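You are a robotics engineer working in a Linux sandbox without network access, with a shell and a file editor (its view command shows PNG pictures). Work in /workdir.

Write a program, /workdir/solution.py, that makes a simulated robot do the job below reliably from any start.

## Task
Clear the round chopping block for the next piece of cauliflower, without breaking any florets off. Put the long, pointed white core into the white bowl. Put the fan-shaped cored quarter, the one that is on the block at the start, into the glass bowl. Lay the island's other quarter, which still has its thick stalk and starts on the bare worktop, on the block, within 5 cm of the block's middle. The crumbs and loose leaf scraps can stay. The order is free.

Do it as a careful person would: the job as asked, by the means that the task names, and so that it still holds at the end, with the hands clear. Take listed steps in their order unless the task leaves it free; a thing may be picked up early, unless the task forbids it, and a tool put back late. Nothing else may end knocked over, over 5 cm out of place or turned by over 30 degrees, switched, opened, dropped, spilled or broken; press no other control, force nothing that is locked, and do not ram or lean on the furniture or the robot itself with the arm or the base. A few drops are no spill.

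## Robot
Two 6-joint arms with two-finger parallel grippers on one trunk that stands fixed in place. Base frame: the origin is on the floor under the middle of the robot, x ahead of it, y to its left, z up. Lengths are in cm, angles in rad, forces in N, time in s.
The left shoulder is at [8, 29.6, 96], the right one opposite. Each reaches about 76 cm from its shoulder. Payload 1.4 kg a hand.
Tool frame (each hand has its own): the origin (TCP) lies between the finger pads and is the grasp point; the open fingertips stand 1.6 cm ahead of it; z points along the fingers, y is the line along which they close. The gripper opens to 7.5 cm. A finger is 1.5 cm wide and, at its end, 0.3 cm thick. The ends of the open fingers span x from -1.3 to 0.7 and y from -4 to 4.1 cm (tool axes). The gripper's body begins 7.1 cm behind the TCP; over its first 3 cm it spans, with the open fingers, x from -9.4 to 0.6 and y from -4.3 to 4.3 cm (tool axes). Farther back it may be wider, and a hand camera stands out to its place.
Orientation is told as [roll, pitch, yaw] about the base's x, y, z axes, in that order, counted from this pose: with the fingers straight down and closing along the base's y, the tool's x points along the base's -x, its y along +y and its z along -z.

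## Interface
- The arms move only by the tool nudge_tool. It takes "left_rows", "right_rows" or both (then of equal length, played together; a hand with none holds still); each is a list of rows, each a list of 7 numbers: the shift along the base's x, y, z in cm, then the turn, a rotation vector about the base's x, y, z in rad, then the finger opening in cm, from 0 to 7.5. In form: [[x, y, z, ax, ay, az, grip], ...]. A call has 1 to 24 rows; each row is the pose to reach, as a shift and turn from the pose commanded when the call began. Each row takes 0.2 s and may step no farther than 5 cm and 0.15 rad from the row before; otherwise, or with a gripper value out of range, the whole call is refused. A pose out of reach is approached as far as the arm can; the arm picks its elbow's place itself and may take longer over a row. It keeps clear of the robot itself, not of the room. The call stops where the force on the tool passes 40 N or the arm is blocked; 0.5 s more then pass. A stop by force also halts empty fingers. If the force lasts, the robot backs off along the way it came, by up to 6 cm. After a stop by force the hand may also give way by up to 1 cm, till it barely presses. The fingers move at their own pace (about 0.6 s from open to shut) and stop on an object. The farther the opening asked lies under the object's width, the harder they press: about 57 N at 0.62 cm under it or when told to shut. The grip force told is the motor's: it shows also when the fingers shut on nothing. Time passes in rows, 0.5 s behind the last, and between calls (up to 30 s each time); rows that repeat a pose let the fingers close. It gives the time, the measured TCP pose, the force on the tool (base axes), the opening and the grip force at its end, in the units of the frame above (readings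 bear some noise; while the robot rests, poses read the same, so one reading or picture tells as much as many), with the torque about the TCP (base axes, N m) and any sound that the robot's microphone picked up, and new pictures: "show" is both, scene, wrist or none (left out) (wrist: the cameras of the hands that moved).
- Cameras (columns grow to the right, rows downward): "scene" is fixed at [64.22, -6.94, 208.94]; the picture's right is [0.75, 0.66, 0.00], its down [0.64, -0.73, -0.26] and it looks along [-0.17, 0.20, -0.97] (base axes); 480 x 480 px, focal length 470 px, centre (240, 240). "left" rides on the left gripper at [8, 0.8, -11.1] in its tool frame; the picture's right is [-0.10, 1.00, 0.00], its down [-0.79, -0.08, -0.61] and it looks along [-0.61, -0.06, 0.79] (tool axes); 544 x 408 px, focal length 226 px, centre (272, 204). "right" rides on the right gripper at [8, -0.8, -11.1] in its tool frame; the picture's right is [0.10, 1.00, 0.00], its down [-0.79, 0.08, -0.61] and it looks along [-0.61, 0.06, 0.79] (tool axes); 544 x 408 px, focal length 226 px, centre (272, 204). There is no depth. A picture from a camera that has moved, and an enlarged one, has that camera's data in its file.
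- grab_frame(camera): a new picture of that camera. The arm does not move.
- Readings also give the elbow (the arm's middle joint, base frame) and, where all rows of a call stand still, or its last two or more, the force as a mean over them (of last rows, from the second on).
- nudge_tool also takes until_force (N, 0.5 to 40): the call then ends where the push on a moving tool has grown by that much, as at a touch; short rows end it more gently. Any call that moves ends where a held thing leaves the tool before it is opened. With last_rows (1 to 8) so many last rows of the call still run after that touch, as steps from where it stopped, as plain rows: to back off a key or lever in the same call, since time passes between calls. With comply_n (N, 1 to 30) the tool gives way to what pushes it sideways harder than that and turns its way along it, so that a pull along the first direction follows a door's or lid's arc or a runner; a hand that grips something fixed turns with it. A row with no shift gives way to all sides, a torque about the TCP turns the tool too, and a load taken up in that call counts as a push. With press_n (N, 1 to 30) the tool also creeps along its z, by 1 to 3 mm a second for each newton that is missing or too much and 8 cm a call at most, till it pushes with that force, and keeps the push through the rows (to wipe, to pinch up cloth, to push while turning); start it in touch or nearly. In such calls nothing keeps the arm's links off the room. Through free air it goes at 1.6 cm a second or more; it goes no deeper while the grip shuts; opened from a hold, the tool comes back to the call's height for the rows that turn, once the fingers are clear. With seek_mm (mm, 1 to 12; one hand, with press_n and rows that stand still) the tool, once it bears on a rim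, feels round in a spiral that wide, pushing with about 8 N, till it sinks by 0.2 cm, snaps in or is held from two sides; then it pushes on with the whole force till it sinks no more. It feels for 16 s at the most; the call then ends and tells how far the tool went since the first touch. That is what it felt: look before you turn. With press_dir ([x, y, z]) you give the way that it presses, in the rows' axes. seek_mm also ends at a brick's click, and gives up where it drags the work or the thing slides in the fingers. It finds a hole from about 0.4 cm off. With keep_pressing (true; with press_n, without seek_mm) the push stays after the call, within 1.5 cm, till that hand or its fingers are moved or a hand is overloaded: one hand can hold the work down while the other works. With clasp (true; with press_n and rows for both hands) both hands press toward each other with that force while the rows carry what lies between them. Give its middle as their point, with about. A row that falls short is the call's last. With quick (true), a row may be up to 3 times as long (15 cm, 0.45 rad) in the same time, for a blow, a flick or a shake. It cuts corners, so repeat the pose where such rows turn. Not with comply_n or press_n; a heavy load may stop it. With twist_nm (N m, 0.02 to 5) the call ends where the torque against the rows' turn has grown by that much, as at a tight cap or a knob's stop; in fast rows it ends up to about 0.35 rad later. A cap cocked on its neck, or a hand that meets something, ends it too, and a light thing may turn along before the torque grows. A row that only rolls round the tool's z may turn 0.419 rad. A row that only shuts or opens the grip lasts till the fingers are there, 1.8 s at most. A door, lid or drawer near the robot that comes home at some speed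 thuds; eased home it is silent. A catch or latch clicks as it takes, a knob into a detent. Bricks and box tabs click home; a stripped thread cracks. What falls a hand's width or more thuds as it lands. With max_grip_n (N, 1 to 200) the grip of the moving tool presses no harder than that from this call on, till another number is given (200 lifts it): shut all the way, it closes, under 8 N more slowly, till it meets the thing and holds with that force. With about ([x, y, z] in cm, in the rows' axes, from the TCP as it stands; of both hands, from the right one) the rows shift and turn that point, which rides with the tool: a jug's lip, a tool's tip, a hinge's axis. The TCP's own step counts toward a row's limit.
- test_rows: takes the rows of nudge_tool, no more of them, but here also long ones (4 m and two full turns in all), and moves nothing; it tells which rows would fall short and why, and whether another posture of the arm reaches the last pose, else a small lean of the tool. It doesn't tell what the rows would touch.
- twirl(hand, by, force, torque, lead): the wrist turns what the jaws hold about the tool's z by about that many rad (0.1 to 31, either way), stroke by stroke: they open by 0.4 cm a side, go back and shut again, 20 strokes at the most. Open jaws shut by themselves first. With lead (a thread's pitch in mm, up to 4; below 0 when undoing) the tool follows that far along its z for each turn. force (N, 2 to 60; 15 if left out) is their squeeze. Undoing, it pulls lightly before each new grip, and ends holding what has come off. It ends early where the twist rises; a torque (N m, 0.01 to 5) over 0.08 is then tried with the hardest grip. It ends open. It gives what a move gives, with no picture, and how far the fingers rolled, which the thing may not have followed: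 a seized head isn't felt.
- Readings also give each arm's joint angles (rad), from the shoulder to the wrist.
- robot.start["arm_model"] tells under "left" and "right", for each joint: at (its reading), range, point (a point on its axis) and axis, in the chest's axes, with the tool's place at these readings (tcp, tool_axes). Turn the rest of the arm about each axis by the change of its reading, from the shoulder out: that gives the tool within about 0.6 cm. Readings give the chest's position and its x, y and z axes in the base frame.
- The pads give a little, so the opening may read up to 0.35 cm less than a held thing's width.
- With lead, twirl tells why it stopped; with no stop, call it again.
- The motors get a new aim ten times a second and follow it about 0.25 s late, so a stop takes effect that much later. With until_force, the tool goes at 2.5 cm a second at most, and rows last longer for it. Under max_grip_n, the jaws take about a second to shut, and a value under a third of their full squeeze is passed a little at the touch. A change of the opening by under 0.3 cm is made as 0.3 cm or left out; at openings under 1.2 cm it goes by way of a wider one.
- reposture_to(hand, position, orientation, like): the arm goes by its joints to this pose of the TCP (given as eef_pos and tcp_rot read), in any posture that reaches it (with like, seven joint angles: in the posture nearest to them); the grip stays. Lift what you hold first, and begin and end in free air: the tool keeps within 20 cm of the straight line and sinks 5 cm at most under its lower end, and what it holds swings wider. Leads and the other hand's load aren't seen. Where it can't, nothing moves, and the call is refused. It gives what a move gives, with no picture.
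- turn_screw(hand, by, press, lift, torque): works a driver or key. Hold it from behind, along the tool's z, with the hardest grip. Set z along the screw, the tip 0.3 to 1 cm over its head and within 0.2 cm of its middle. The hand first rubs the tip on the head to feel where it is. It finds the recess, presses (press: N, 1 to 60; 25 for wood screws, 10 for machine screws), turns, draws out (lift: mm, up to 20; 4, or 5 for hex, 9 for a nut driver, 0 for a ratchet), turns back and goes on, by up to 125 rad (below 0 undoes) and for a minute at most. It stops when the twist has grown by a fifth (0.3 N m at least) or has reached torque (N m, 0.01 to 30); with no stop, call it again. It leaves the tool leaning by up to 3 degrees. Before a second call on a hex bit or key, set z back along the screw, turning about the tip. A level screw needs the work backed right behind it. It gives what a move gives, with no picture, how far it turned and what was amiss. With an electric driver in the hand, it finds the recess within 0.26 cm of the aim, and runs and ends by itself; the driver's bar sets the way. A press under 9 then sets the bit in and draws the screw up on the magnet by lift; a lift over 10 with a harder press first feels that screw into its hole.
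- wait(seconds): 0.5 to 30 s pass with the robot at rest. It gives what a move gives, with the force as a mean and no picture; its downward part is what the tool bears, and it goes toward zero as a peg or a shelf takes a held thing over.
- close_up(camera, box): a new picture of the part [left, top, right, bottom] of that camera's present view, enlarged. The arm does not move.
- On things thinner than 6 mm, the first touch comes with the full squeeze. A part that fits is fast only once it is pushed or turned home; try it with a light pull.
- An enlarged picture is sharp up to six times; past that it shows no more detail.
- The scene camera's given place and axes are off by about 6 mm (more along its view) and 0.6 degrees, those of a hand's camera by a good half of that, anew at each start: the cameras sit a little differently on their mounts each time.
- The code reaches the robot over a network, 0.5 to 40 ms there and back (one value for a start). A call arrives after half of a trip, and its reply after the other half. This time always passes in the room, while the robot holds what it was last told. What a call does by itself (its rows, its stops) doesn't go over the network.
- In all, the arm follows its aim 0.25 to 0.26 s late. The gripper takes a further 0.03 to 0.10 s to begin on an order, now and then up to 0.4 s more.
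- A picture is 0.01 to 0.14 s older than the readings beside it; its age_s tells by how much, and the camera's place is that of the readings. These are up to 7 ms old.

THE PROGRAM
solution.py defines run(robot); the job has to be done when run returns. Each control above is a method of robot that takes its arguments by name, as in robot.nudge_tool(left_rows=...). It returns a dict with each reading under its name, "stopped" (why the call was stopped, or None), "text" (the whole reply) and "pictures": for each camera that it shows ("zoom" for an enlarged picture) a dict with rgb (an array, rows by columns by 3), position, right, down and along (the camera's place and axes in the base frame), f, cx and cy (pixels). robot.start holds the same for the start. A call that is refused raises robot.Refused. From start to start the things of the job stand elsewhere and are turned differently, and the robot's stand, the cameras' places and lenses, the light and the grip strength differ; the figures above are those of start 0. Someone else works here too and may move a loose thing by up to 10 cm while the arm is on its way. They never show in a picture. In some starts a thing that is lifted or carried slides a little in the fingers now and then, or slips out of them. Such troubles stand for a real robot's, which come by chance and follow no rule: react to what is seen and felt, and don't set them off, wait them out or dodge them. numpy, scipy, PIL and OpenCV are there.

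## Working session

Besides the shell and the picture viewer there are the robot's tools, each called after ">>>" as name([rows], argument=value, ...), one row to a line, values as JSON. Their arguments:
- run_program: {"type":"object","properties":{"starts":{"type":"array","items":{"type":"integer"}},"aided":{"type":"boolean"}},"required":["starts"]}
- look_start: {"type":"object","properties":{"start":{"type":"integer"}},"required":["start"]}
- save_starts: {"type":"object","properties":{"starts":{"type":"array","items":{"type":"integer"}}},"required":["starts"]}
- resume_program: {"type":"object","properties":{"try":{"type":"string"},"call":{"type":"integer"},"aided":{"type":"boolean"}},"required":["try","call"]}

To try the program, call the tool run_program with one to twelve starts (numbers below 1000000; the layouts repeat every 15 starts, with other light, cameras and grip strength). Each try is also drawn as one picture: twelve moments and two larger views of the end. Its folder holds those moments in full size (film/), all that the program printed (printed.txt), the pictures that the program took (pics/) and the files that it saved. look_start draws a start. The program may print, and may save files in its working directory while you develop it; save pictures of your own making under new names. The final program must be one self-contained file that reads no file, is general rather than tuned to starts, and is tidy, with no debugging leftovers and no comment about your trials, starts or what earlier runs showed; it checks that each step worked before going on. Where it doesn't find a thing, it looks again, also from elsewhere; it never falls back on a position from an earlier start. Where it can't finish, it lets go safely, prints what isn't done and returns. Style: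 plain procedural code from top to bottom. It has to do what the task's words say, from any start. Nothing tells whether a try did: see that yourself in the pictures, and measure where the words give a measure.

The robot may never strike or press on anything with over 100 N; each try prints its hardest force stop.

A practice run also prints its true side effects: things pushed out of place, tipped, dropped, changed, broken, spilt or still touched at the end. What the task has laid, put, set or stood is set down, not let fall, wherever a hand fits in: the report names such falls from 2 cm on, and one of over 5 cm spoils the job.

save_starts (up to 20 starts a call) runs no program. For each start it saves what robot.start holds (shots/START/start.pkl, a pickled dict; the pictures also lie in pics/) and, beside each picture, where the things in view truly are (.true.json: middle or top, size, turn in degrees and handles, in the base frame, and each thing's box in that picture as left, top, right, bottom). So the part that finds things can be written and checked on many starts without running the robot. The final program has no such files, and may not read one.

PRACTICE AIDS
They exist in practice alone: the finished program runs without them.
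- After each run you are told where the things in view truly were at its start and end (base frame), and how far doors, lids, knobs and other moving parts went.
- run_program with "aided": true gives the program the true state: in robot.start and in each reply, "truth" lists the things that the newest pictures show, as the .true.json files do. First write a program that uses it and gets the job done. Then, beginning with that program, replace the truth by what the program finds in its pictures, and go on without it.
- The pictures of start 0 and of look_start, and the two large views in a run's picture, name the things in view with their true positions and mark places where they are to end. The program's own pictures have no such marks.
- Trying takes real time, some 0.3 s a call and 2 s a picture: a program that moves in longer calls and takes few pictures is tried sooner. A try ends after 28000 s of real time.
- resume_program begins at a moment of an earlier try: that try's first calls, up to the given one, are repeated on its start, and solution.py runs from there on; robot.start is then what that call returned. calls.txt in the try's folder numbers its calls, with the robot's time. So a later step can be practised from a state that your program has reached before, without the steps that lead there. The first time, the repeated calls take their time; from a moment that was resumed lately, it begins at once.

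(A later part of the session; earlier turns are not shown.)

```bash
cd /workdir && cat p0_head.py p2_geom.py
```

```text
"""Clears the chopping block: the cored quarter goes into the glass bowl, the core into the white
bowl, and the quarter with the stalk onto the middle of the block.

The world frame is the base frame as the scene camera sees it. Lengths are in cm, angles in rad,
and poses are 4 x 4 matrices. Each piece is found by fitting the outline of its shape to a picture;
the same fits tell a Kalman filter how far the hands truly lie from their readings.
"""
from itertools import product
from types import SimpleNamespace

import cv2
import numpy as np
from scipy import ndimage
from scipy.spatial import ConvexHull, cKDTree
from scipy.spatial.transform import Rotation

WORKTOP = 91.4
BLOCK_TOP = 99.2
BLOCK_RADIUS = 20.1
# The inside of either bowl, from its middle to the edge of its lip: radius and height.
BOWL_RADII = np.array([0.0, 4.0, 5.4, 6.6, 7.6, 8.3, 8.9, 9.4, 10.4])
BOWL_HEIGHTS = WORKTOP + np.array([0.9, 0.9, 1.5, 2.8, 4.6, 6.6, 8.6, 9.3, 9.3])
BOWLS = ("glass bowl", "white bowl")
VESSELS = ("block",) + BOWLS
GOALS = {"cored quarter": "glass bowl", "stalk quarter": "block", "core": "white bowl"}

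SIDES = {"left": 1, "right": -1}
CELL = 0.3
OPEN = 7.5
OPENINGS = {"cored quarter": OPEN, "core": 6.0, "stalk quarter": OPEN}
GRIP_FORCE = 28
PUSH_LENGTH = 4
# How far each piece's weight pulls the soft arm down.
SAGS = {"cored quarter": 1.8, "core": 1.2, "stalk quarter": 2.0}
# Joints, alike for both arms: yaw, shoulder, elbow, wrist pitch, wrist swing, roll.
LOWEST = np.array([-1.7, -1.5, 0.48, -1.53, -1.45, -2.05])
HIGHEST = np.array([1.7, 2.05, 3.05, 1.53, 1.45, 2.05])

# What the filter estimates: joint offsets, shifts of the hand cameras on their mounts, the shift
# from the base frame to the world frame, and a correction to the pose of the piece in work.
JOINTS = {"left": slice(0, 6), "right": slice(6, 12)}
MOUNT = {"left": slice(12, 15), "right": slice(15, 18)}
SHIFT = slice(18, 21)
PIECE = slice(21, 27)
JOINT_SPREAD = np.radians([1.5, 1.5, 1.5, 3.0, 3.0, 3.5])


# ---------------------------------------------------------------- geometry

def unit(vectors):
    return vectors / (np.linalg.norm(vectors, axis=-1, keepdims=True) + 1e-12)


def pose(position=(0, 0, 0), turn=(0, 0, 0)):
    """Poses from positions and rotation vectors."""
    position, turn = np.broadcast_arrays(np.array(position, float), np.array(turn, float))
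    poses = np.tile(np.eye(4), position.shape[:-1] + (1, 1))
    poses[..., :3, :3] = Rotation.from_rotvec(turn.reshape(-1, 3).copy()).as_matrix().reshape(turn.shape + (3,))
    poses[..., :3, 3] = position
    return poses


def apply(poses, points):
    return points @ np.swapaxes(poses[..., :3, :3], -1, -2) + poses[..., None, :3, 3]


def nudged(poses, step):
    """The poses shifted by step[:3] and turned on the spot by step[3:]."""
    step = np.array(step, float)
    moved = pose(turn=step[..., 3:]) @ poses
    moved[..., :3, 3] = poses[..., :3, 3] + step[..., :3]
    return moved


def backed(tools, distance):
    """The tool poses drawn back along the fingers."""
    return tools @ pose((0, 0, -distance))


def withdrawn(name, tools, distance):
    """The tool poses drawn away from a piece: along the fingers, and from the core upward as well."""
    way = unit([0, 0, float(name == "core")] - tools[..., :3, 2])
    return pose(distance * way) @ tools


def step_between(start, end):
    shift = end[..., :3, 3] - start[..., :3, 3]
    turn = end[..., :3, :3] @ np.swapaxes(start[..., :3, :3], -1, -2)
    return np.concatenate([shift, Rotation.from_matrix(turn.reshape(-1, 3, 3)).as_rotvec().reshape(shift.shape)], -1)


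def directions(count):
    """Unit vectors spread evenly over the sphere."""
    z = 1 - (2 * np.arange(count) + 1) / count
    angle = 2.39996 * np.arange(count)
    return np.c_[np.sqrt(1 - z * z) * np.cos(angle), np.sqrt(1 - z * z) * np.sin(angle), z]


def piece_mesh(name):
    """Corners and outward triangles of a piece, whose whole surface faces away from its centre."""
    corners = np.array(SURFACES[name].replace(",", " ").split(), float).reshape(-1, 3) / 10
    rays = unit(corners / ([1, 3, 1] if name == "core" else 1))
    faces = ConvexHull(rays).simplices
    return corners, np.where(np.linalg.det(rays[faces])[:, None] > 0, faces, faces[:, ::-1])


def finger_mesh():
    """The sides of the open fingers that a hand camera sees, in the tool frame."""
    edge = np.array([[0.87, 5.7, -4.73], [0.87, 4.35, -1.48], [0.76, 3.93, 1.38], [0.15, 3.9, 2.1],
                     [-0.85, 3.74, 1.17], [-4.38, 3.99, -2.3]])
    fan = np.array([[5, k, k + 1] for k in range(4)])
    return np.vstack([edge, edge * [1, -1, 1]]), np.vstack([fan, fan[:, ::-1] + 6])


# ---------------------------------------------------------------- arms

TOOL_AXES = pose(turn=(0, np.pi / 2, 0))
WRIST_TO_TOOL = TOOL_AXES @ pose((4.4, 0, 16.64))
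UPPER_ARM, FOREARM, FOREARM_BEND, WRIST_LINK = 26.4, 25.224, 0.2402, 7.4


def forward(hand, joints):
    """The tool's pose, and the places of shoulder, elbow and wrist."""
    yaw, lift, bend, nod, swing, roll = np.moveaxis(joints, -1, 0)
    fore = lift + bend - np.pi / 2
    tilts = np.stack([0 * lift, lift - np.pi / 2, fore - FOREARM_BEND, fore + nod], -1)
    lengths = [2, UPPER_ARM, FOREARM, WRIST_LINK]
    out = np.cumsum(lengths * np.cos(tilts), -1)
    up = -np.cumsum(lengths * np.sin(tilts), -1)
    chain = np.stack([out * np.cos(yaw)[..., None], out * np.sin(yaw)[..., None], up], -1)
    chain += [6, 30 * SIDES[hand], 96]
    wrist = pose(chain[..., 3, :])
    for angle, axis in ((yaw, 2), (fore + nod, 1), (swing, 2), (roll, 0)):
        wrist = wrist @ pose(turn=angle[..., None] * np.eye(3)[axis])
    return wrist @ WRIST_TO_TOOL, chain[..., :3, :]


def inverse(hand, tool):
    """The joints for a tool pose; out of reach, the elbow's angle lies beyond its limit."""
    wrist = tool @ np.linalg.inv(WRIST_TO_TOOL)
    x, y, z = np.moveaxis(wrist[..., :3, 3] - [6, 30 * SIDES[hand], 96], -1, 0)
    yaw = np.arctan2(y, x)
    axes = pose(turn=yaw[..., None] * [0, 0, -1]) @ wrist
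    pitch, roll = np.arctan2(-axes[..., 2, 0], axes[..., 0, 0]), np.arctan2(-axes[..., 1, 2], axes[..., 1, 1])
    swing = np.arcsin(np.clip(axes[..., 1, 0], -1, 1))
    out, up = np.hypot(x, y) - 2 - WRIST_LINK * np.cos(pitch), z + WRIST_LINK * np.sin(pitch)
    cosine = (out ** 2 + up ** 2 - UPPER_ARM ** 2 - FOREARM ** 2) / (2 * UPPER_ARM * FOREARM)
    fold = np.arccos(np.clip(cosine, -1, 1))
    lift = np.arctan2(out, up) - np.arctan2(FOREARM * np.sin(fold), UPPER_ARM + FOREARM * np.cos(fold))
    bend = fold + FOREARM_BEND - np.maximum(cosine - 1, 0)
    return np.stack([yaw, lift, bend, pitch - lift - bend + np.pi / 2, swing, roll], -1)


def joint_room(joints):
    return np.minimum(joints - LOWEST, HIGHEST - joints).min(-1)


def read_pose(job, hand):
    turn = Rotation.from_euler("xyz", job.reading[hand + "_tcp_rot"]) * Rotation.from_rotvec([0, np.pi, 0])
    return pose(job.reading[hand + "_eef_pos"], turn.as_rotvec())


def read_joints(job, hand):
    return inverse(hand, read_pose(job, hand))


def true_pose(job, hand, joints=None, state=None):
    """Where the tool is in the world when the joints read so."""
    joints = read_joints(job, hand) if joints is None else joints
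    state = job.state if state is None else state
    return pose(state[SHIFT]) @ forward(hand, joints + state[JOINTS[hand]])[0]


def joints_for(job, hand, tool):
    """What the joints read when the tool has this pose in the world."""
    return inverse(hand, pose(-job.state[SHIFT]) @ tool) - job.state[JOINTS[hand]]


def gripper_balls(opening):
    """Balls (x, y, z, radius) that fill the gripper and its camera, in the tool frame."""
    balls = [(x, side * (opening / 2 + radius), z, radius)
             for z, radius, back, count in ((1.4, 0.15, -0.7, 2), (0.3, 0.22, -1.8, 3), (-1.2, 0.42, -3.3, 3),
                                            (-2.7, 0.72, -4.9, 4), (-4.1, 1.05, -6.7, 4), (-5.4, 1.35, -9.4, 5))
             for x in np.linspace(0.7 - radius, back + radius, count) for side in (-1, 1)]
    balls += [(x, y, -7.3, 1.3) for x in (-8.3, -5.7, -3.2, -0.7) for y in (-3.1, 0, 3.1)]
    balls += [(-4.4, 0, -10.5, 3.2), (-4.4, 0, -13.5, 3.2), (-4.4, 0, -17, 3.8), (-4.4, 0, -20, 3.8),
              (1.5, 0, -12, 1.2), (4.5, 0, -12, 1.2), (8.4, 0, -12, 2.4)]
    return np.array(balls)


def arm_balls(job, hand, joints, opening=OPEN):
    """Centres in the world, and radii, of balls that fill the gripper and the forearm."""
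    tool, chain = forward(hand, joints + job.state[JOINTS[hand]])
    gripper = gripper_balls(opening)
    share = np.linspace(0, 1, 7)[:, None]
    forearm = chain[..., 1:2, :] * (1 - share) + chain[..., 2:3, :] * share
    centres = np.concatenate([apply(tool, gripper[:, :3]), forearm], -2) + job.state[SHIFT]
    return centres, np.r_[gripper[:, 3], np.full(len(share), 4.8)]
```

```bash
cd /workdir && cat p5_job.py
```

```text
# ---------------------------------------------------------------- moving

def friction(hand, joints):
    """How far each joint trails its command when it moves; the shoulder does so more under a long arm."""
    shoulder, _, wrist = forward(hand, joints)[1]
    return np.radians([0.18, 0.07 + 0.0145 * np.linalg.norm((wrist - shoulder)[:2]), 0.43, 0.38, 0.38, 0.25])


def send(job, hand, tools, **options):
    """Moves the hand through these tool poses, as they would read. Tells whether nothing stopped it."""
    start = read_pose(job, hand)
    for first in range(0, len(tools), 24):
        part = tools[first:first + 24]
        rows = [step + [job.opening[hand]] for step in step_between(start, part).tolist()]
        try:
            job.reading = job.robot.nudge_tool(**{hand + "_rows": rows}, **options)
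        except job.robot.Refused:
            return False
        if job.reading["stopped"]:
            job.lag[hand], job.strain[hand] = np.zeros(3), np.zeros(6)
            return False
        start = part[-1]
    joints = read_joints(job, hand)
    limit = friction(hand, joints)
    job.lag[hand] += (start - read_pose(job, hand))[:3, 3]
    job.strain[hand] = np.clip(job.strain[hand] + inverse(hand, start) - joints, -limit, limit)
    return True


def follow(job, hand, corners, stride):
    """Moves by the joints from where the arm is through these corners, the stride in cm a row."""
    path, start = [], read_joints(job, hand)
    for corner in corners:
        tools = forward(hand, np.linspace(start, corner, 21))[0]
        steps = step_between(tools[:-1], tools[1:])
        length = 20 * max(np.linalg.norm(steps[:, :3], axis=1).max(), 28 * np.linalg.norm(steps[:, 3:], axis=1).max())
        path += list(np.linspace(start, corner, int(length / stride) + 2)[1:])
        start = corner
    return send(job, hand, forward(hand, np.array(path))[0])


def error_to(job, hand, joints):
    """How far the hand is from where it is at these joints, a degree counting as 0.15 cm."""
    step = step_between(read_pose(job, hand), forward(hand, joints)[0])
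    return np.linalg.norm(step * [1, 1, 1, 8.6, 8.6, 8.6])


def settle(job, hand, joints, stride=1.0, tolerance=0.25, tries=3, give=4.0):
    """Goes to these joints, each first wound up against its friction, and makes up for what the
    soft arm falls short, but not by more than the give: then something is in the way."""
    joints = np.r_[joints[:3], np.clip(joints, LOWEST, HIGHEST)[3:]]
    for _ in range(tries):
        start = read_joints(job, hand)
        way = unit((forward(hand, joints)[0] - read_pose(job, hand))[:3, 3])
        if error_to(job, hand, joints) < tolerance or job.lag[hand] @ way > give:
            break
        lead = np.sign(joints - start) * friction(hand, start) - job.strain[hand]
        lead *= np.minimum(np.abs(joints - start) / 0.003, 1)
        if not follow(job, hand, [start + lead, joints + lead], stride):
            return False
    return True


def travel(job, hand, joints, carried=None):
    """Goes to these joints over whatever is in the way. Tells whether the hand got there."""
    corners = plan_path(job, hand, joints, carried)
    stride = 2.0 if carried else 3.5
    job.lag[hand] = np.zeros(3)
    if not (settle(job, hand, corners[1], stride, 1.0, 2) and follow(job, hand, corners[2:], stride)):
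        return False
    return settle(job, hand, joints, 1.0, 0.5, 2) and error_to(job, hand, joints) < 3


def touch_down(job, hand, depth):
    """Lowers the hand until it no longer follows, by the depth at most. Returns how far it then lags."""
    lag, lowest = 0, read_pose(job, hand)[2, 3] - depth
    for _ in range(12):
        here = read_pose(job, hand)
        if lag > 2.2 or here[2, 3] < lowest or not send(job, hand, pose(np.outer([1, 2, 3], [0, 0, -0.25])) @ here):
            break
        lag = max(lag + 0.75 + read_pose(job, hand)[2, 3] - here[2, 3], 0)
    return lag


def set_opening(job, hand, opening, **options):
    job.opening[hand] = opening
    return send(job, hand, np.array([read_pose(job, hand)] * 3), **options)


def parked(hand):
    """Joints with the hand up and aside, out of the scene camera's view of the island."""
    return np.array([0.7 * SIDES[hand], -0.65, 1.75, 1.1, 0, 0])


def park(job, hand):
    for _ in range(3):
        if error_to(job, hand, parked(hand)) > 3:
            travel(job, hand, parked(hand))


def unfold(job, hand):
    """Takes the hand from its first pose straight up, before anything about the island is known."""
    tool = pose((-3, 0, 0)) @ true_pose(job, hand)
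    rises = np.linspace(0, max(114 - tool[2, 3], 0), 5)[1:]
    follow(job, hand, [raised(job, hand, tool, rise) for rise in rises] + [parked(hand)], 3.5)


# ---------------------------------------------------------------- picking up and setting down

def viewpoint(job, hand, tool):
    """Joints for a first look along the way to a grasp, well clear of everything."""
    for distance, rise in product((11, 8), range(0, 12, 2)):
        joints = raised(job, hand, backed(tool, distance), rise)
        if arm_clearance(job, hand, joints, OPEN) > 1.8:
            break
    return joints


def aim(job, plan):
    """Looks at the piece from close by. Returns the plan that then suits, or None if it isn't there."""
    hand, name = plan.hand, plan.name
    set_piece(job, name, job.pieces[name], job.doubts[name])
    job.opening[hand] = OPEN
    for _ in range(3):
        if not (travel(job, hand, viewpoint(job, hand, job.pieces[name] @ plan.grasp)) and look(job, hand, name)):
            return None
        before, plan = plan, plan_transfer(job, name, plan.goal, [hand], plan.grasp, plan.cost + 3)
        if plan is None or grasp_distance(before.grasp, plan.grasp) < 2:
            return plan
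    return None


def reach_in(job, plan):
    """Brings the open fingers around the piece stop by stop, and goes back a stop where they nudge it.
    At the low core they feel the last of their way down to its support. Tells whether they got there."""
    hand, name = plan.hand, plan.name
    lay, above = job.pieces[name], pose((0, 0, 0.9 * (name == "core")))
    job.opening[hand], job.lag[hand] = OPENINGS[name], np.zeros(3)
    stops, stop, tries = (6, 3.5, 1.7, 0), 0, 0
    for _ in range(16):
        before = job.pieces[name]
        tool = above @ backed(before @ plan.grasp, stops[stop])
        if not (settle(job, hand, joints_for(job, hand, tool), 0.6, 0.15, give=2) and look(job, hand, name)):
            return False
        moved = grasp_distance(lay, job.pieces[name])
        if moved > 3 or moved > 0.6 and np.isinf(pick_costs(job, hand, name, job.pieces[name], plan.grasp[None])[0]):
            return False
        tool = above @ backed(job.pieces[name] @ plan.grasp, stops[stop])
        miss = np.abs(np.linalg.inv(tool) @ true_pose(job, hand))[:3, 3]
        near = (miss < ([0.5, 0.2, 0.5] if stop else 1)).all()
        if stop > 1 and not near and grasp_distance(before, job.pieces[name]) > 0.6:
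            stop, tries = stop - 1, 0
        elif not near and tries < 2:
            tries += 1
        elif stop + 1 < len(stops):
            stop, tries = stop + 1, 0
        else:
            return (miss < 0.8).all() and (name != "core" or touch_down(job, hand, 1.5) > 1)
    return False


def is_holding(job, hand):
    if job.reading["stopped"]:
        set_opening(job, hand, 0)
    return job.reading[hand + "_width"] > 0.6


def pick(job, plan):
    """Grips the piece and lifts it a little. Tells whether it is in the hand."""
    hand, name = plan.hand, plan.name
    if not reach_in(job, plan):
        return False
    job.last_seen[name] = job.pieces[name]
    job.in_hand = np.linalg.inv(true_pose(job, hand)) @ job.pieces[name]
    set_opening(job, hand, 0, max_grip_n=GRIP_FORCE)
    if name == "core":
        job.in_hand = np.linalg.inv(plan.grasp)
    if not plan.width - 2 < job.reading[hand + "_width"] < OPENINGS[name] - 0.05:
        return False
    job.handled.add(name)
    settle(job, hand, raised(job, hand, true_pose(job, hand), 3), 0.6, 0.5)
    return is_holding(job, hand)


def look_at_held(job, hand, name):
    """Sees how a quarter sits in the fingers. The slim core's outline tells too little about that."""
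    if name != "core":
        look(job, hand, name, held=True)


def hover(job, plan, goal):
    """Carries the piece to just above the goal. Returns the tool pose to let go in, or None."""
    hand, name = plan.hand, plan.name
    release, _ = plan_release(job, hand, name, job.in_hand, goal, 4)
    bottom = apply(release @ job.in_hand, job.meshes[name][0])[:, 2].min()
    rise = max(BOWL_HEIGHTS[-1] + 1.5 - bottom, 3) if goal in BOWLS else 3
    return release if travel(job, hand, raised(job, hand, release, rise), name) else None


def lower(job, plan, release):
    """Lowers the piece until the hand no longer follows, and eases off what the arm presses."""
    hand = plan.hand
    planned = forward(hand, joints_for(job, hand, release))[0]
    settle(job, hand, inverse(hand, pose((0, 0, 2)) @ planned), 1.0, 0.4)
    ease = touch_down(job, hand, read_pose(job, hand)[2, 3] - planned[2, 3] + 2.5) - SAGS[plan.name]
    if ease > 0:
        send(job, hand, pose(np.outer([1, 2, 3], [0, 0, ease / 3])) @ read_pose(job, hand))


def place(job, plan):
    """Carries the piece to its goal and lowers it there; failing that, to where it was picked up."""
    hand, name = plan.hand, plan.name
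    job.places["origin"] = job.pieces.pop(name)[:2, 3]
    look_at_held(job, hand, name)
    stepped_back = False
    for goal in [plan.goal] * 5 + ["origin"] * 2:
        target, before = job.places[goal], job.in_hand
        release = hover(job, plan, goal)
        if not is_holding(job, hand):
            break
        look_at_held(job, hand, name)
        seen = find_vessels(job, overview(job, "scene"), 12)
        if goal in BOWLS and goal not in seen and not stepped_back:
            stepped_back = True
            hover(job, plan, "origin")
            find_vessels(job, overview(job, "scene"), 12)
        elif release is not None and np.array_equal(job.places[goal], target) and grasp_distance(before, job.in_hand) < 1:
            lower(job, plan, release)
            break
    job.pieces[name] = job.last_seen[name] = true_pose(job, hand) @ job.in_hand


def let_go(job, plan):
    """Opens the fingers and draws them away."""
    hand, name = plan.hand, plan.name
    tool = true_pose(job, hand)
    set_opening(job, hand, OPENINGS[name])
    for distance in (3, 6):
        settle(job, hand, raised(job, hand, withdrawn(name, tool, distance), 0), 0.6, 0.7, 2)


def push(job, plan):
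    """Pushes with shut fingers, a step at a time, until the piece is seen to have turned enough."""
    hand, name = plan.hand, plan.name
    set_piece(job, name, job.pieces[name], job.doubts[name])
    job.opening[hand] = 0
    if travel(job, hand, viewpoint(job, hand, job.pieces[name] @ plan.grasp)) and look(job, hand, name):
        lay = job.pieces[name]
        line = [joints_for(job, hand, pose(way * plan.way) @ lay @ plan.grasp) for way in [-3, *range(PUSH_LENGTH + 1)]]
        for joints in line:
            if not (settle(job, hand, joints, 0.6, 0.4, 2, give=2) and look(job, hand, name)):
                break
            if step_between(lay, job.pieces[name])[5] / plan.turn > 1:
                break
        job.last_seen[name] = job.pieces[name]
        settle(job, hand, line[0], 0.6, 0.7, 2)


def transfer(job, first):
    """Carries out a plan to pick a piece up and set it down. A grasp that fails is noted."""
    plan = aim(job, first)
    if plan and pick(job, plan):
        place(job, plan)
    else:
        job.failed[first.name].append((plan or first).grasp)
    if plan:
        let_go(job, plan)


# ---------------------------------------------------------------- the job

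def start_job(robot):
    job = SimpleNamespace(robot=robot, reading=robot.start, places={}, pieces={}, last_seen={}, doubts={},
                          handled=set(), stowed=set(), in_hand=None, edge=-np.inf, clutter=None, swings={"origin": 0},
                          state=np.zeros(27))
    job.covariance = np.diag(np.square(np.r_[JOINT_SPREAD, JOINT_SPREAD, [0.25] * 6, 1, 1, 0.3, [0] * 6]))
    job.meshes = {name: piece_mesh(name) for name in GOALS}
    job.failed = {name: [] for name in GOALS}
    job.tables = {name: distance_table(BOWL_RADII, BOWL_HEIGHTS, 7) for name in BOWLS}
    job.tables["block"] = distance_table([0, BLOCK_RADIUS], [BLOCK_TOP, BLOCK_TOP], BLOCK_RADIUS)
    job.opening = {hand: OPEN for hand in SIDES}
    job.lag = {hand: np.zeros(3) for hand in SIDES}
    job.strain = {hand: np.zeros(6) for hand in SIDES}
    job.last_joints = {hand: read_joints(job, hand) for hand in SIDES}
    job.mounts = {hand: np.linalg.inv(read_pose(job, hand)) @ camera_pose(robot.start["pictures"][hand]) for hand in SIDES}
    return job


def survey(job):
    """Finds the vessels and the pieces with the scene camera, and what it misses with the hands' cameras."""
    job.pieces, job.stowed, seen = {}, set(), set()
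    for camera, yaw in (("scene", 0), ("scene", 0), ("left", -0.4), ("right", 0.4), ("left", 0.1), ("right", -0.1)):
        if camera in SIDES:
            travel(job, camera, np.array([yaw, -0.25, 1.35, 1.45, 0, 0]))
        picture = overview(job, camera)
        job.edge = find_edge(picture) if job.edge < 0 else job.edge
        seen |= find_vessels(job, picture) if len(seen) < len(VESSELS) else seen
        if len(seen) == len(VESSELS):
            spots, job.clutter = pale_spots(job, picture), clutter(job, picture)
            for name, goal in GOALS.items():
                if camera == "scene" and name in job.handled and goal in BOWLS and is_filled(job, picture, goal, spots):
                    job.stowed.add(name)
                    job.pieces[name] = pose(np.r_[job.places[goal], WORKTOP + 5.5])
                elif name not in job.pieces:
                    find_piece(job, picture, name, spots)
        if camera in SIDES:
            park(job, camera)
        if len(job.pieces) == len(GOALS):
            break


def from_middle(job, name):
    return np.linalg.norm(job.pieces[name][:2, 3] - job.places["block"]) if name in job.pieces else np.inf


def is_done(job, name):
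    return name in job.stowed if GOALS[name] in BOWLS else from_middle(job, name) < 3


def next_plan(job):
    """A plan for the first piece that is not at its goal and can be brought there, or None."""
    for name in job.pieces:
        crowded = GOALS[name] == "block" and any(from_middle(job, other) < BLOCK_RADIUS for other in GOALS if other != name)
        if is_done(job, name) or crowded:
            continue
        plan = plan_transfer(job, name, GOALS[name], list(SIDES))
        if plan is None:
            plan = plan_relay(job, name, 30) or plan_push(job, name, 30)
        elif plan.cost > 5:
            plan = plan_relay(job, name, plan.cost) or plan_push(job, name, plan.cost - plan.release_cost) or plan
        if plan:
            return plan
    return None


def run(robot):
    job = start_job(robot)
    for hand in SIDES:
        calibrate_camera(job, hand, robot.start["pictures"][hand])
        unfold(job, hand)
    survey(job)
    for _ in range(14):
        plan = next_plan(job)
        if plan is None:
            break
        if plan.goal:
            transfer(job, plan)
        else:
            push(job, plan)
        park(job, plan.hand)
        survey(job)
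    for name, goal in GOALS.items():
        if not is_done(job, name):
            print(f"Not done: the {name} was not seen {'in' if goal in BOWLS else 'on the middle of'} the {goal}.")
```

```bash
cd /workdir && cat p3_vision.py
```

```text
# ---------------------------------------------------------------- fitting outlines

def camera_pose(picture):
    axes = np.column_stack([picture["right"], picture["down"], picture["along"]])
    return pose(picture["position"], Rotation.from_matrix(axes).as_rotvec())


def pixels(picture, points):
    """Where points, given in the camera's frame, show in the picture."""
    return picture["f"] * points[..., :2] / np.maximum(points[..., 2:], 1) + [picture["cx"] - 0.5, picture["cy"] - 0.5]


def sample(image, places):
    flat = places.reshape(len(places), -1, 2).astype(np.float32)
    return cv2.remap(image, flat, None, cv2.INTER_LINEAR, borderMode=cv2.BORDER_REPLICATE).reshape(places.shape[:-1])


def log_colours(picture):
    return np.moveaxis(np.log(picture["rgb"].astype(np.float32) + 12), -1, 0)


def paleness(picture):
    """High on cauliflower, low on wood and in the dark."""
    red, green, blue = log_colours(picture)
    return 0.6 * blue + 0.8 * green - red


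def outline(picture, mesh, placed, screens=np.zeros((0, 4)), count=130):
    """Points along the outline of a mesh that is placed in the camera's frame, with their outward
    normals in the picture. Screens are balls that may hide it."""
    corners = apply(placed, mesh[0])
    flat = pixels(picture, corners)
    faces = mesh[1][np.linalg.det(corners[mesh[1]]) < 0]
    starts, ends = faces.ravel(), np.roll(faces, -1, 1).ravel()
    rim = ~np.isin(starts * len(corners) + ends, ends * len(corners) + starts)
    starts, ends = starts[rim], ends[rim]
    along = flat[ends] - flat[starts]
    lengths = np.r_[0, np.cumsum(np.linalg.norm(along, axis=1))]
    marks = np.interp((np.arange(count) + 0.5) / count * lengths[-1], lengths, np.arange(len(lengths)))
    edge, share = np.minimum(marks.astype(int), len(starts) - 1), (marks % 1)[:, None]
    points = corners[starts[edge]] * (1 - share) + corners[ends[edge]] * share
    normals = unit(along[edge, ::-1] * [-1, 1])
    places = pixels(picture, points)
    height, width = picture["rgb"].shape[:2]
    covered = np.zeros((height, width), np.float32)
    for triangle in np.int32(np.clip(flat[faces], -5000, 5000) * 8):
        cv2.fillConvexPoly(covered, triangle, 1, shift=3)
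    seen = sample(covered, places + 2.5 * normals) < 0.5
    seen &= ((places > 4) & (places < [width - 5, height - 5])).all(1)
    reach = unit(points) @ screens[:, :3].T
    aside = (screens[:, :3] ** 2).sum(1) - reach ** 2
    before = (reach > 2) & (reach < np.linalg.norm(points, axis=1)[:, None])
    seen &= ~(before & (aside < np.maximum(screens[:, 3], 0.7) ** 2)).any(1)
    return points[seen], normals[seen]


def falloff(image, places, normals, gap):
    return sample(image, places - gap * normals) - sample(image, places + gap * normals)


def contrast(image, places, normals, gap):
    """From 0 to 1: how clearly the image falls off along the normals here. A rise counts less."""
    drop = falloff(image, places, normals, gap)
    drop = np.maximum(drop, -0.4 * drop)
    return drop / (drop + 0.1)


def pixel_rates(picture, points, centre):
    """How the points' pixels move with a step of the thing that they belong to."""
    steps = np.concatenate([np.tile(np.eye(3), (len(points), 1, 1)), np.cross(np.eye(3), (points - centre)[:, None])], 1)
    return (pixels(picture, points[:, None] + 1e-3 * steps) - pixels(picture, points)[:, None]) * 1e3


def refine(picture, image, mesh, placed, expected, prior, screens):
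    """Draws the outline onto the nearest edges of the image. Returns the pose, its covariance and
    the share of the outline that then lies on an edge."""
    for window in (0.6, 0.45, 0.3, 0.22, 0.16, 0.16):
        points, normals = outline(picture, mesh, placed, screens)
        if len(points) < 25:
            return placed, prior, 0
        scale = picture["f"] / placed[2, 3]
        offsets = np.linspace(-2, 2, 41) * window
        places = pixels(picture, points)[:, None] + scale * offsets[:, None] * normals[:, None]
        strength = contrast(image, places, normals[:, None], max(1.2, 0.08 * scale))
        best = (strength / (1 - strength) * np.exp(-(offsets / window) ** 2 / 3)).argmax(1)
        misses, strength = offsets[best], strength[np.arange(len(best)), best]
        weights = strength ** 2 / (1 + (1.5 * misses / window) ** 2) ** 2 / 0.15 ** 2
        rates = (pixel_rates(picture, points, placed[:3, 3]) * normals[:, None]).sum(-1) / scale
        covariance = np.linalg.inv(np.linalg.inv(prior) + rates.T * weights @ rates)
        pull = rates.T @ (weights * misses) - np.linalg.solve(prior, step_between(expected, placed))
        placed = nudged(placed, covariance @ pull)
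    return placed, covariance, np.mean((strength > 0.33) & (np.abs(misses) < 0.2))


def fit(picture, image, mesh, expected, prior, screens):
    """Tries many poses that the prior allows and refines the most promising ones."""
    points, normals = outline(picture, mesh, expected, screens)
    if len(points) < 25:
        return expected, prior, 0
    scale = picture["f"] / expected[2, 3]
    draws = np.random.default_rng(0).normal(size=(12000, 6))
    steps = 1.2 * draws @ np.linalg.cholesky(prior).T
    moves = np.tensordot(steps, pixel_rates(picture, points, expected[:3, 3]), (1, 1))
    soft = cv2.GaussianBlur(image, (0, 0), 0.15 * scale)
    scores = contrast(soft, pixels(picture, points) + moves, normals, 0.3 * scale).mean(1) - 0.002 * (draws ** 2).sum(1)
    results = []
    for _ in range(3):
        best = scores.argmax()
        results.append(refine(picture, image, mesh, nudged(expected, steps[best]), expected, prior, screens))
        scores[np.abs(moves - moves[best]).mean((1, 2)) < 0.4 * scale] -= 1
    return max(results, key=lambda result: result[2])


def screens_for(job, view, name):
    """Balls for the arms and the other pieces, in the frame of a camera."""
    balls = [np.column_stack(arm_balls(job, hand, read_joints(job, hand), job.reading[hand + "_width"])) for hand in SIDES]
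    balls += [np.column_stack([apply(placed, 0.87 * job.meshes[other][0]), np.ones(len(job.meshes[other][0]))])
              for other, placed in job.pieces.items() if other != name]
    balls = np.vstack(balls)
    return np.column_stack([apply(np.linalg.inv(view), balls[:, :3]), balls[:, 3]])


# ---------------------------------------------------------------- the filter

def turned_covariance(covariance, by):
    turn = np.kron(np.eye(2), by[:3, :3])
    return turn @ covariance @ turn.T


def set_piece(job, name, placed, covariance):
    """Starts the estimate of the piece in work afresh."""
    job.pieces[name] = placed
    job.covariance[PIECE] = job.covariance[:, PIECE] = 0
    job.covariance[PIECE, PIECE] = covariance


def loosen(job, part, spread):
    job.covariance[part, part] += np.diag(np.square(spread))


def update(job, picture, image, mesh, in_view, screens, slack):
    """Fits the mesh about its expected pose, in_view(state), and corrects the state by the fit.
    If that fits badly, the piece is allowed to have moved by the slack, a covariance.
    Returns the pose in the camera's frame, or None if too little of the outline was found."""
    expected = in_view(job.state)
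    trials = np.array([in_view(job.state + step) for step in 1e-4 * np.eye(len(job.state))])
    rates = step_between(expected, trials).T / 1e-4
    best, least = None, 0.6
    for extra in (0, slack, 6 * slack):
        before = job.covariance.copy()
        before[PIECE, PIECE] += extra
        prior = rates @ before @ rates.T + 1e-6 * np.eye(6)
        placed, covariance, share = fit(picture, image, mesh, expected, prior, screens)
        if share > least:
            best, least = (before, prior, placed, covariance), share + 0.04
        if least > 0.92 or not np.any(slack):
            break
    if best is None:
        return None
    before, prior, placed, covariance = best
    gain = before @ rates.T @ np.linalg.inv(prior)
    job.state = job.state + gain @ step_between(expected, placed)
    job.state[PIECE] = 0
    job.covariance = before - gain @ (prior - covariance) @ gain.T
    return placed


def allow_for_play(job, hand):
    """The joint offsets change a little as the arm moves."""
    joints = read_joints(job, hand)
    moved = min(np.linalg.norm(joints - job.last_joints[hand]), 1)
    loosen(job, JOINTS[hand], JOINT_SPREAD * (0.05 + 0.3 * np.sqrt(moved)))
    job.last_joints[hand] = joints


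def calibrate_camera(job, hand, picture):
    """Finds how the camera sits on its mount from the open fingers."""
    def in_view(state):
        return np.linalg.inv(pose(state[MOUNT[hand]]) @ job.mounts[hand])

    darkness = -0.5 * log_colours(picture)[0]
    update(job, picture, darkness, finger_mesh(), in_view, np.zeros((0, 4)), 0)


def look(job, hand, name, held=False):
    """Corrects the estimates by a picture of the piece from the hand. Tells whether it was seen.
    A piece may have been pushed along its support or, if held, have slid or swung about the pads."""
    picture = job.robot.grab_frame(camera=hand)["pictures"][hand]
    joints = read_joints(job, hand)
    allow_for_play(job, hand)

    def camera(state):
        carrier = np.eye(4) if held else true_pose(job, hand, joints, state)
        return carrier @ pose(state[MOUNT[hand]]) @ job.mounts[hand]

    def in_view(state):
        return np.linalg.inv(camera(state)) @ nudged(job.in_hand if held else job.pieces[name], state[PIECE])

    screens = screens_for(job, true_pose(job, hand) @ job.mounts[hand], name)
    if held:
        swing = np.r_[np.cross([0, 1, 0], job.in_hand[:3, 3]), 0, 1, 0]
        slack = np.diag(np.square([0.4, 0.3, 0.4, 0.08, 0.05, 0.08])) + 0.15 ** 2 * np.outer(swing, swing)
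        job.covariance[PIECE] = job.covariance[:, PIECE] = 0
        job.covariance[PIECE, PIECE] = 0.3 * slack
    else:
        slack = np.diag(np.square([0.4, 0.4, 0.1, 0.03, 0.03, 0.1]))
        job.covariance[PIECE, PIECE] += 0.03 * slack
    placed = update(job, picture, paleness(picture), job.meshes[name], in_view, screens, slack)
    if placed is not None and held:
        job.in_hand = camera(job.state) @ placed
    elif placed is not None:
        job.pieces[name] = camera(job.state) @ placed
    return placed is not None


# ---------------------------------------------------------------- finding things on the island

def overview(job, camera):
    """A picture to search in, with the camera's place in the world."""
    picture = dict(job.robot.grab_frame(camera=camera)["pictures"][camera], camera=camera)
    if camera in SIDES:
        view = true_pose(job, camera) @ pose(job.state[MOUNT[camera]]) @ job.mounts[camera]
        picture.update(zip(("right", "down", "along", "position"), view[:3].T))
    return picture


def close_up(job, picture, point, radius):
    """The scene picture enlarged around a point. A hand's picture is near enough as it is."""
    if picture["camera"] in SIDES:
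        return picture
    local = apply(np.linalg.inv(camera_pose(picture)), point[None])[0]
    half = picture["f"] * radius / local[2]
    middle = np.clip(pixels(picture, local), half, np.array(picture["rgb"].shape[1::-1]) - half)
    box = np.r_[middle - half, middle + half].astype(int).tolist()
    return job.robot.close_up(camera="scene", box=box)["pictures"]["zoom"]


def from_above(picture, image, height, margin=0):
    """The image redrawn on a level plane over the reach of the arms, and the places of its cells."""
    x, y = np.meshgrid(np.arange(22 - margin, 100 + margin, CELL), np.arange(-80 - margin, 80 + margin, CELL), indexing="ij")
    places = np.dstack([x, y, np.full_like(x, height)])
    source = pixels(picture, apply(np.linalg.inv(camera_pose(picture)), places)).astype(np.float32)
    return cv2.remap(image, source, None, cv2.INTER_LINEAR, borderValue=np.nan), places[..., :2]


def find_edge(picture):
    """The x at which the island begins, by the step from the dark floor to the light worktop."""
    light, places = from_above(picture, log_colours(picture)[1], WORKTOP)
    rise = np.nan_to_num(np.clip(light[3:] - light[:-3], 0, 0.3)).mean(1)
    return places[rise.argmax() + 1, 0, 0] if rise.max() > 0.1 else -np.inf


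def find_circle(picture, name, around, within):
    """The middle of the block or of a bowl, within this distance around a place, by the change of
    colour across its rim, and how clearly it shows: over 1 where that is beyond doubt."""
    height, radius, gap, least, response = {
        "block": (BLOCK_TOP, BLOCK_RADIUS, 0.6, 0.35, lambda inner, on, outer: (inner - outer) / 0.25),
        "white bowl": (100.5, 10.25, 0.8, 0.45, lambda inner, on, outer: (outer - inner) / 0.4),
        "glass bowl": (100.8, 9.9, 0.9, 0.19, lambda inner, on, outer: (np.minimum(inner, outer) - on) / 0.2)}[name]
    red, _, blue = log_colours(picture)
    border = int((radius + gap) / CELL) + 2
    brown, places = from_above(picture, cv2.GaussianBlur(red - blue, (0, 0), 0.6), height, border * CELL)
    rows, columns = np.array(brown.shape) - 2 * border
    score = 0
    for angle in np.linspace(0, 2 * np.pi, 72, endpoint=False):
        corners = border + np.outer([radius - gap, radius, radius + gap], [np.cos(angle), np.sin(angle)]) / CELL
        bands = [brown[i:i + rows, j:j + columns] for i, j in np.round(corners).astype(int)]
        score = score + np.nan_to_num(np.clip(response(*bands), 0, 1)) / 72
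    places = places[border:-border, border:-border]
    score = cv2.GaussianBlur(score, (0, 0), 1.5) * (np.linalg.norm(places - around, axis=2) < within)
    return places[np.unravel_index(score.argmax(), score.shape)], score.max() / least


def find_vessels(job, picture, within=np.inf):
    """Looks for the block and the bowls, which may be partly hidden, within this distance of where
    they were. Returns the names of those seen."""
    seen = set()
    for name in VESSELS:
        place, clarity = find_circle(picture, name, job.places.get(name, 0), within)
        if name in job.places and clarity > 0.5 and np.linalg.norm(place - job.places[name]) < 1:
            seen.add(name)
        elif clarity > 1:
            job.places[name] = place
            seen.add(name)
    return seen


def pale_spots(job, picture):
    """Middles and inner radii of the patches that are less red than the wood, outside the white bowl."""
    red, green, _ = log_colours(picture)
    pale, places = from_above(picture, cv2.GaussianBlur(green - red, (0, 0), 0.7), BLOCK_TOP)
    from_block, from_bowl = (np.linalg.norm(places - job.places[name], axis=2) for name in ("block", "white bowl"))
    on_block = from_block < BLOCK_RADIUS - 0.5
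    on_worktop = (from_bowl > 12) & (from_bowl < 22) & ~on_block
    wood = np.where(on_block, np.nanmedian(pale[on_block]), np.nanmedian(pale[on_worktop]))
    white = np.nanmedian(pale[from_bowl < 8])
    mask = (pale > wood + 0.45 * (white - wood)) & (from_bowl > 11) & (places[..., 0] > job.edge + 2)
    labels, _ = ndimage.label(ndimage.binary_fill_holes(ndimage.binary_opening(mask, iterations=2)))
    small = [False] + [max(part.stop - part.start for part in box) * CELL < 35 for box in ndimage.find_objects(labels)]
    depth = cv2.GaussianBlur(ndimage.distance_transform_edt(np.array(small)[labels]) * CELL, (0, 0), 1)
    peaks = (depth == ndimage.maximum_filter(depth, 17)) & (depth > 0.8)
    return [(np.r_[place, BLOCK_TOP], radius) for place, radius in zip(places[peaks], depth[peaks])]


def clutter(job, picture):
    """The places that don't show the block's bare top, as a tree to look up the distance to them."""
    pale, places = from_above(picture, cv2.GaussianBlur(paleness(picture), (0, 0), 0.7), BLOCK_TOP)
    on_block = np.linalg.norm(places - job.places["block"], axis=2) < BLOCK_RADIUS
    return cKDTree(places[~(on_block & (pale < np.nanmedian(pale[on_block]) + 0.28))])


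def is_filled(job, picture, bowl, spots):
    """Whether a piece lies in the bowl: it shows pale in the glass one and greenish in the white one."""
    if bowl == "glass bowl":
        return any(radius > 2.4 and np.linalg.norm(spot[:2] - job.places[bowl]) < 7 for spot, radius in spots)
    _, green, blue = log_colours(picture)
    tint, places = from_above(picture, cv2.GaussianBlur(green - blue, (0, 0), 0.7), 96)
    radius = np.linalg.norm(places - job.places[bowl], axis=2)
    return (tint[radius < 7.5] > np.nanmedian(tint[radius < 9]) + 0.06).sum() * CELL ** 2 > 4


def rest_turns(corners):
    """Turns that bring the piece near each of the ways in which it can lie."""
    downs = directions(160)
    heights = (downs @ corners.T).max(1)
    lowest_near = np.where(downs @ downs.T > 0.88, heights, np.inf).min(1)
    downs = downs[heights < lowest_near + 0.25]
    return pose(turn=unit(np.cross(downs, [0, 0, -1])) * np.arccos(-downs[:, 2:]))


def pale_share(picture, image, mesh, placed):
    """The share of the mesh's picture that is paler than what lies around it."""
    points, normals = outline(picture, mesh, placed)
    if len(points) < 25:
        return 0
    around = sample(image, pixels(picture, points) + 0.7 * picture["f"] / placed[2, 3] * normals)
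    return np.mean(sample(image, pixels(picture, apply(placed, 0.8 * mesh[0]))) > np.median(around) + 0.08)


def match_piece(job, picture, name, spot, turns, tilt_spread):
    """The best fit of a piece that lies about this spot in one of the turns, at any yaw: its pose
    in the world, the pose's covariance and the share of its outline that was found."""
    view, mesh, image = camera_pose(picture), job.meshes[name], paleness(picture)
    to_view, ray = np.linalg.inv(view), spot - view[:3, 3]
    scale = picture["f"] / np.linalg.norm(ray)
    soft = cv2.GaussianBlur(image, (0, 0), 0.2 * scale)
    shifts = np.mgrid[-4.8:5:0.4, -4.8:5:0.4].reshape(2, -1).T
    floor = ground(job, spot[:2])
    floor = floor if floor == BLOCK_TOP else ground(job, (spot + ray * (96 - spot[2]) / ray[2])[:2])
    trials = []
    for turn in turns:
        height = floor - apply(turn, mesh[0])[:, 2].min()
        for yaw in np.linspace(0, 2 * np.pi, 30, endpoint=False):
            placed = to_view @ pose(spot + ray * (height - spot[2]) / ray[2], (0, 0, yaw)) @ turn
            points, normals = outline(picture, mesh, placed, count=70)
            drops = falloff(soft, pixels(picture, points) + scale * shifts[:, None], normals, 0.45 * scale)
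            scores = np.clip(drops, -0.3, 0.5).sum(1)
            shift = view[:3, :2] @ shifts[scores.argmax()]
            trials.append((scores.max() / max(len(points), 50), pose(shift - ray * shift[2] / ray[2]) @ view @ placed))
    prior = turned_covariance(np.diag(np.square([0.5, 0.5, 0.15, tilt_spread, tilt_spread, 0.12])), to_view)
    screens = screens_for(job, view, name)
    best = sorted(trials, key=lambda trial: -trial[0])[:3 + len(turns) // 3]
    placed, covariance, share = max((fit(picture, image, mesh, to_view @ placed, prior, screens) for _, placed in best),
                                    key=lambda result: result[2])
    share *= min(pale_share(picture, image, mesh, placed) / 0.8, 1)
    return view @ placed, turned_covariance(covariance, view), share


def find_piece(job, picture, name, spots):
    """Looks for the piece at the pale spots of its size, the likeliest first."""
    last = job.last_seen.get(name)
    smallest, largest = (0.8, 2.9) if name == "core" else (2.0, 6.5)
    spots = [spot for spot, radius in spots if smallest < radius < largest
             and all(np.linalg.norm(spot[:2] - other[:2, 3]) > 5 for other in job.pieces.values())
             and np.linalg.norm(spot[:2] - job.places["glass bowl"]) > 10.5]
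    if last is None:
        spots.sort(key=lambda spot: abs(np.linalg.norm(spot[:2] - job.places["block"]) - 28 * (name == "stalk quarter")))
    else:
        spots.sort(key=lambda spot: np.linalg.norm(spot[:2] - last[:2, 3]))
    pictures, results = {}, [(None, None, 0)]
    for turns, tilt_spread, handicap in (([np.eye(4)], 0.035, 0), (rest_turns(job.meshes[name][0]), 0.15, 0.06)):
        for index, spot in enumerate(spots[:3]):
            if results[-1][2] < 0.85:
                if index not in pictures:
                    pictures[index] = close_up(job, picture, spot, 12)
                placed, covariance, share = match_piece(job, pictures[index], name, spot, turns, tilt_spread)
                results.append((placed, covariance, share - handicap))
    placed, covariance, share = max(results, key=lambda result: result[2])
    if share > 0.68:
        if last is not None and np.linalg.norm(placed[:2, 3] - last[:2, 3]) > 3:
            job.failed[name] = []
        job.pieces[name] = job.last_seen[name] = placed
        job.doubts[name] = covariance + np.diag(np.square([0.15, 0.15, 0.1, 0.01, 0.01, 0.01]))
```

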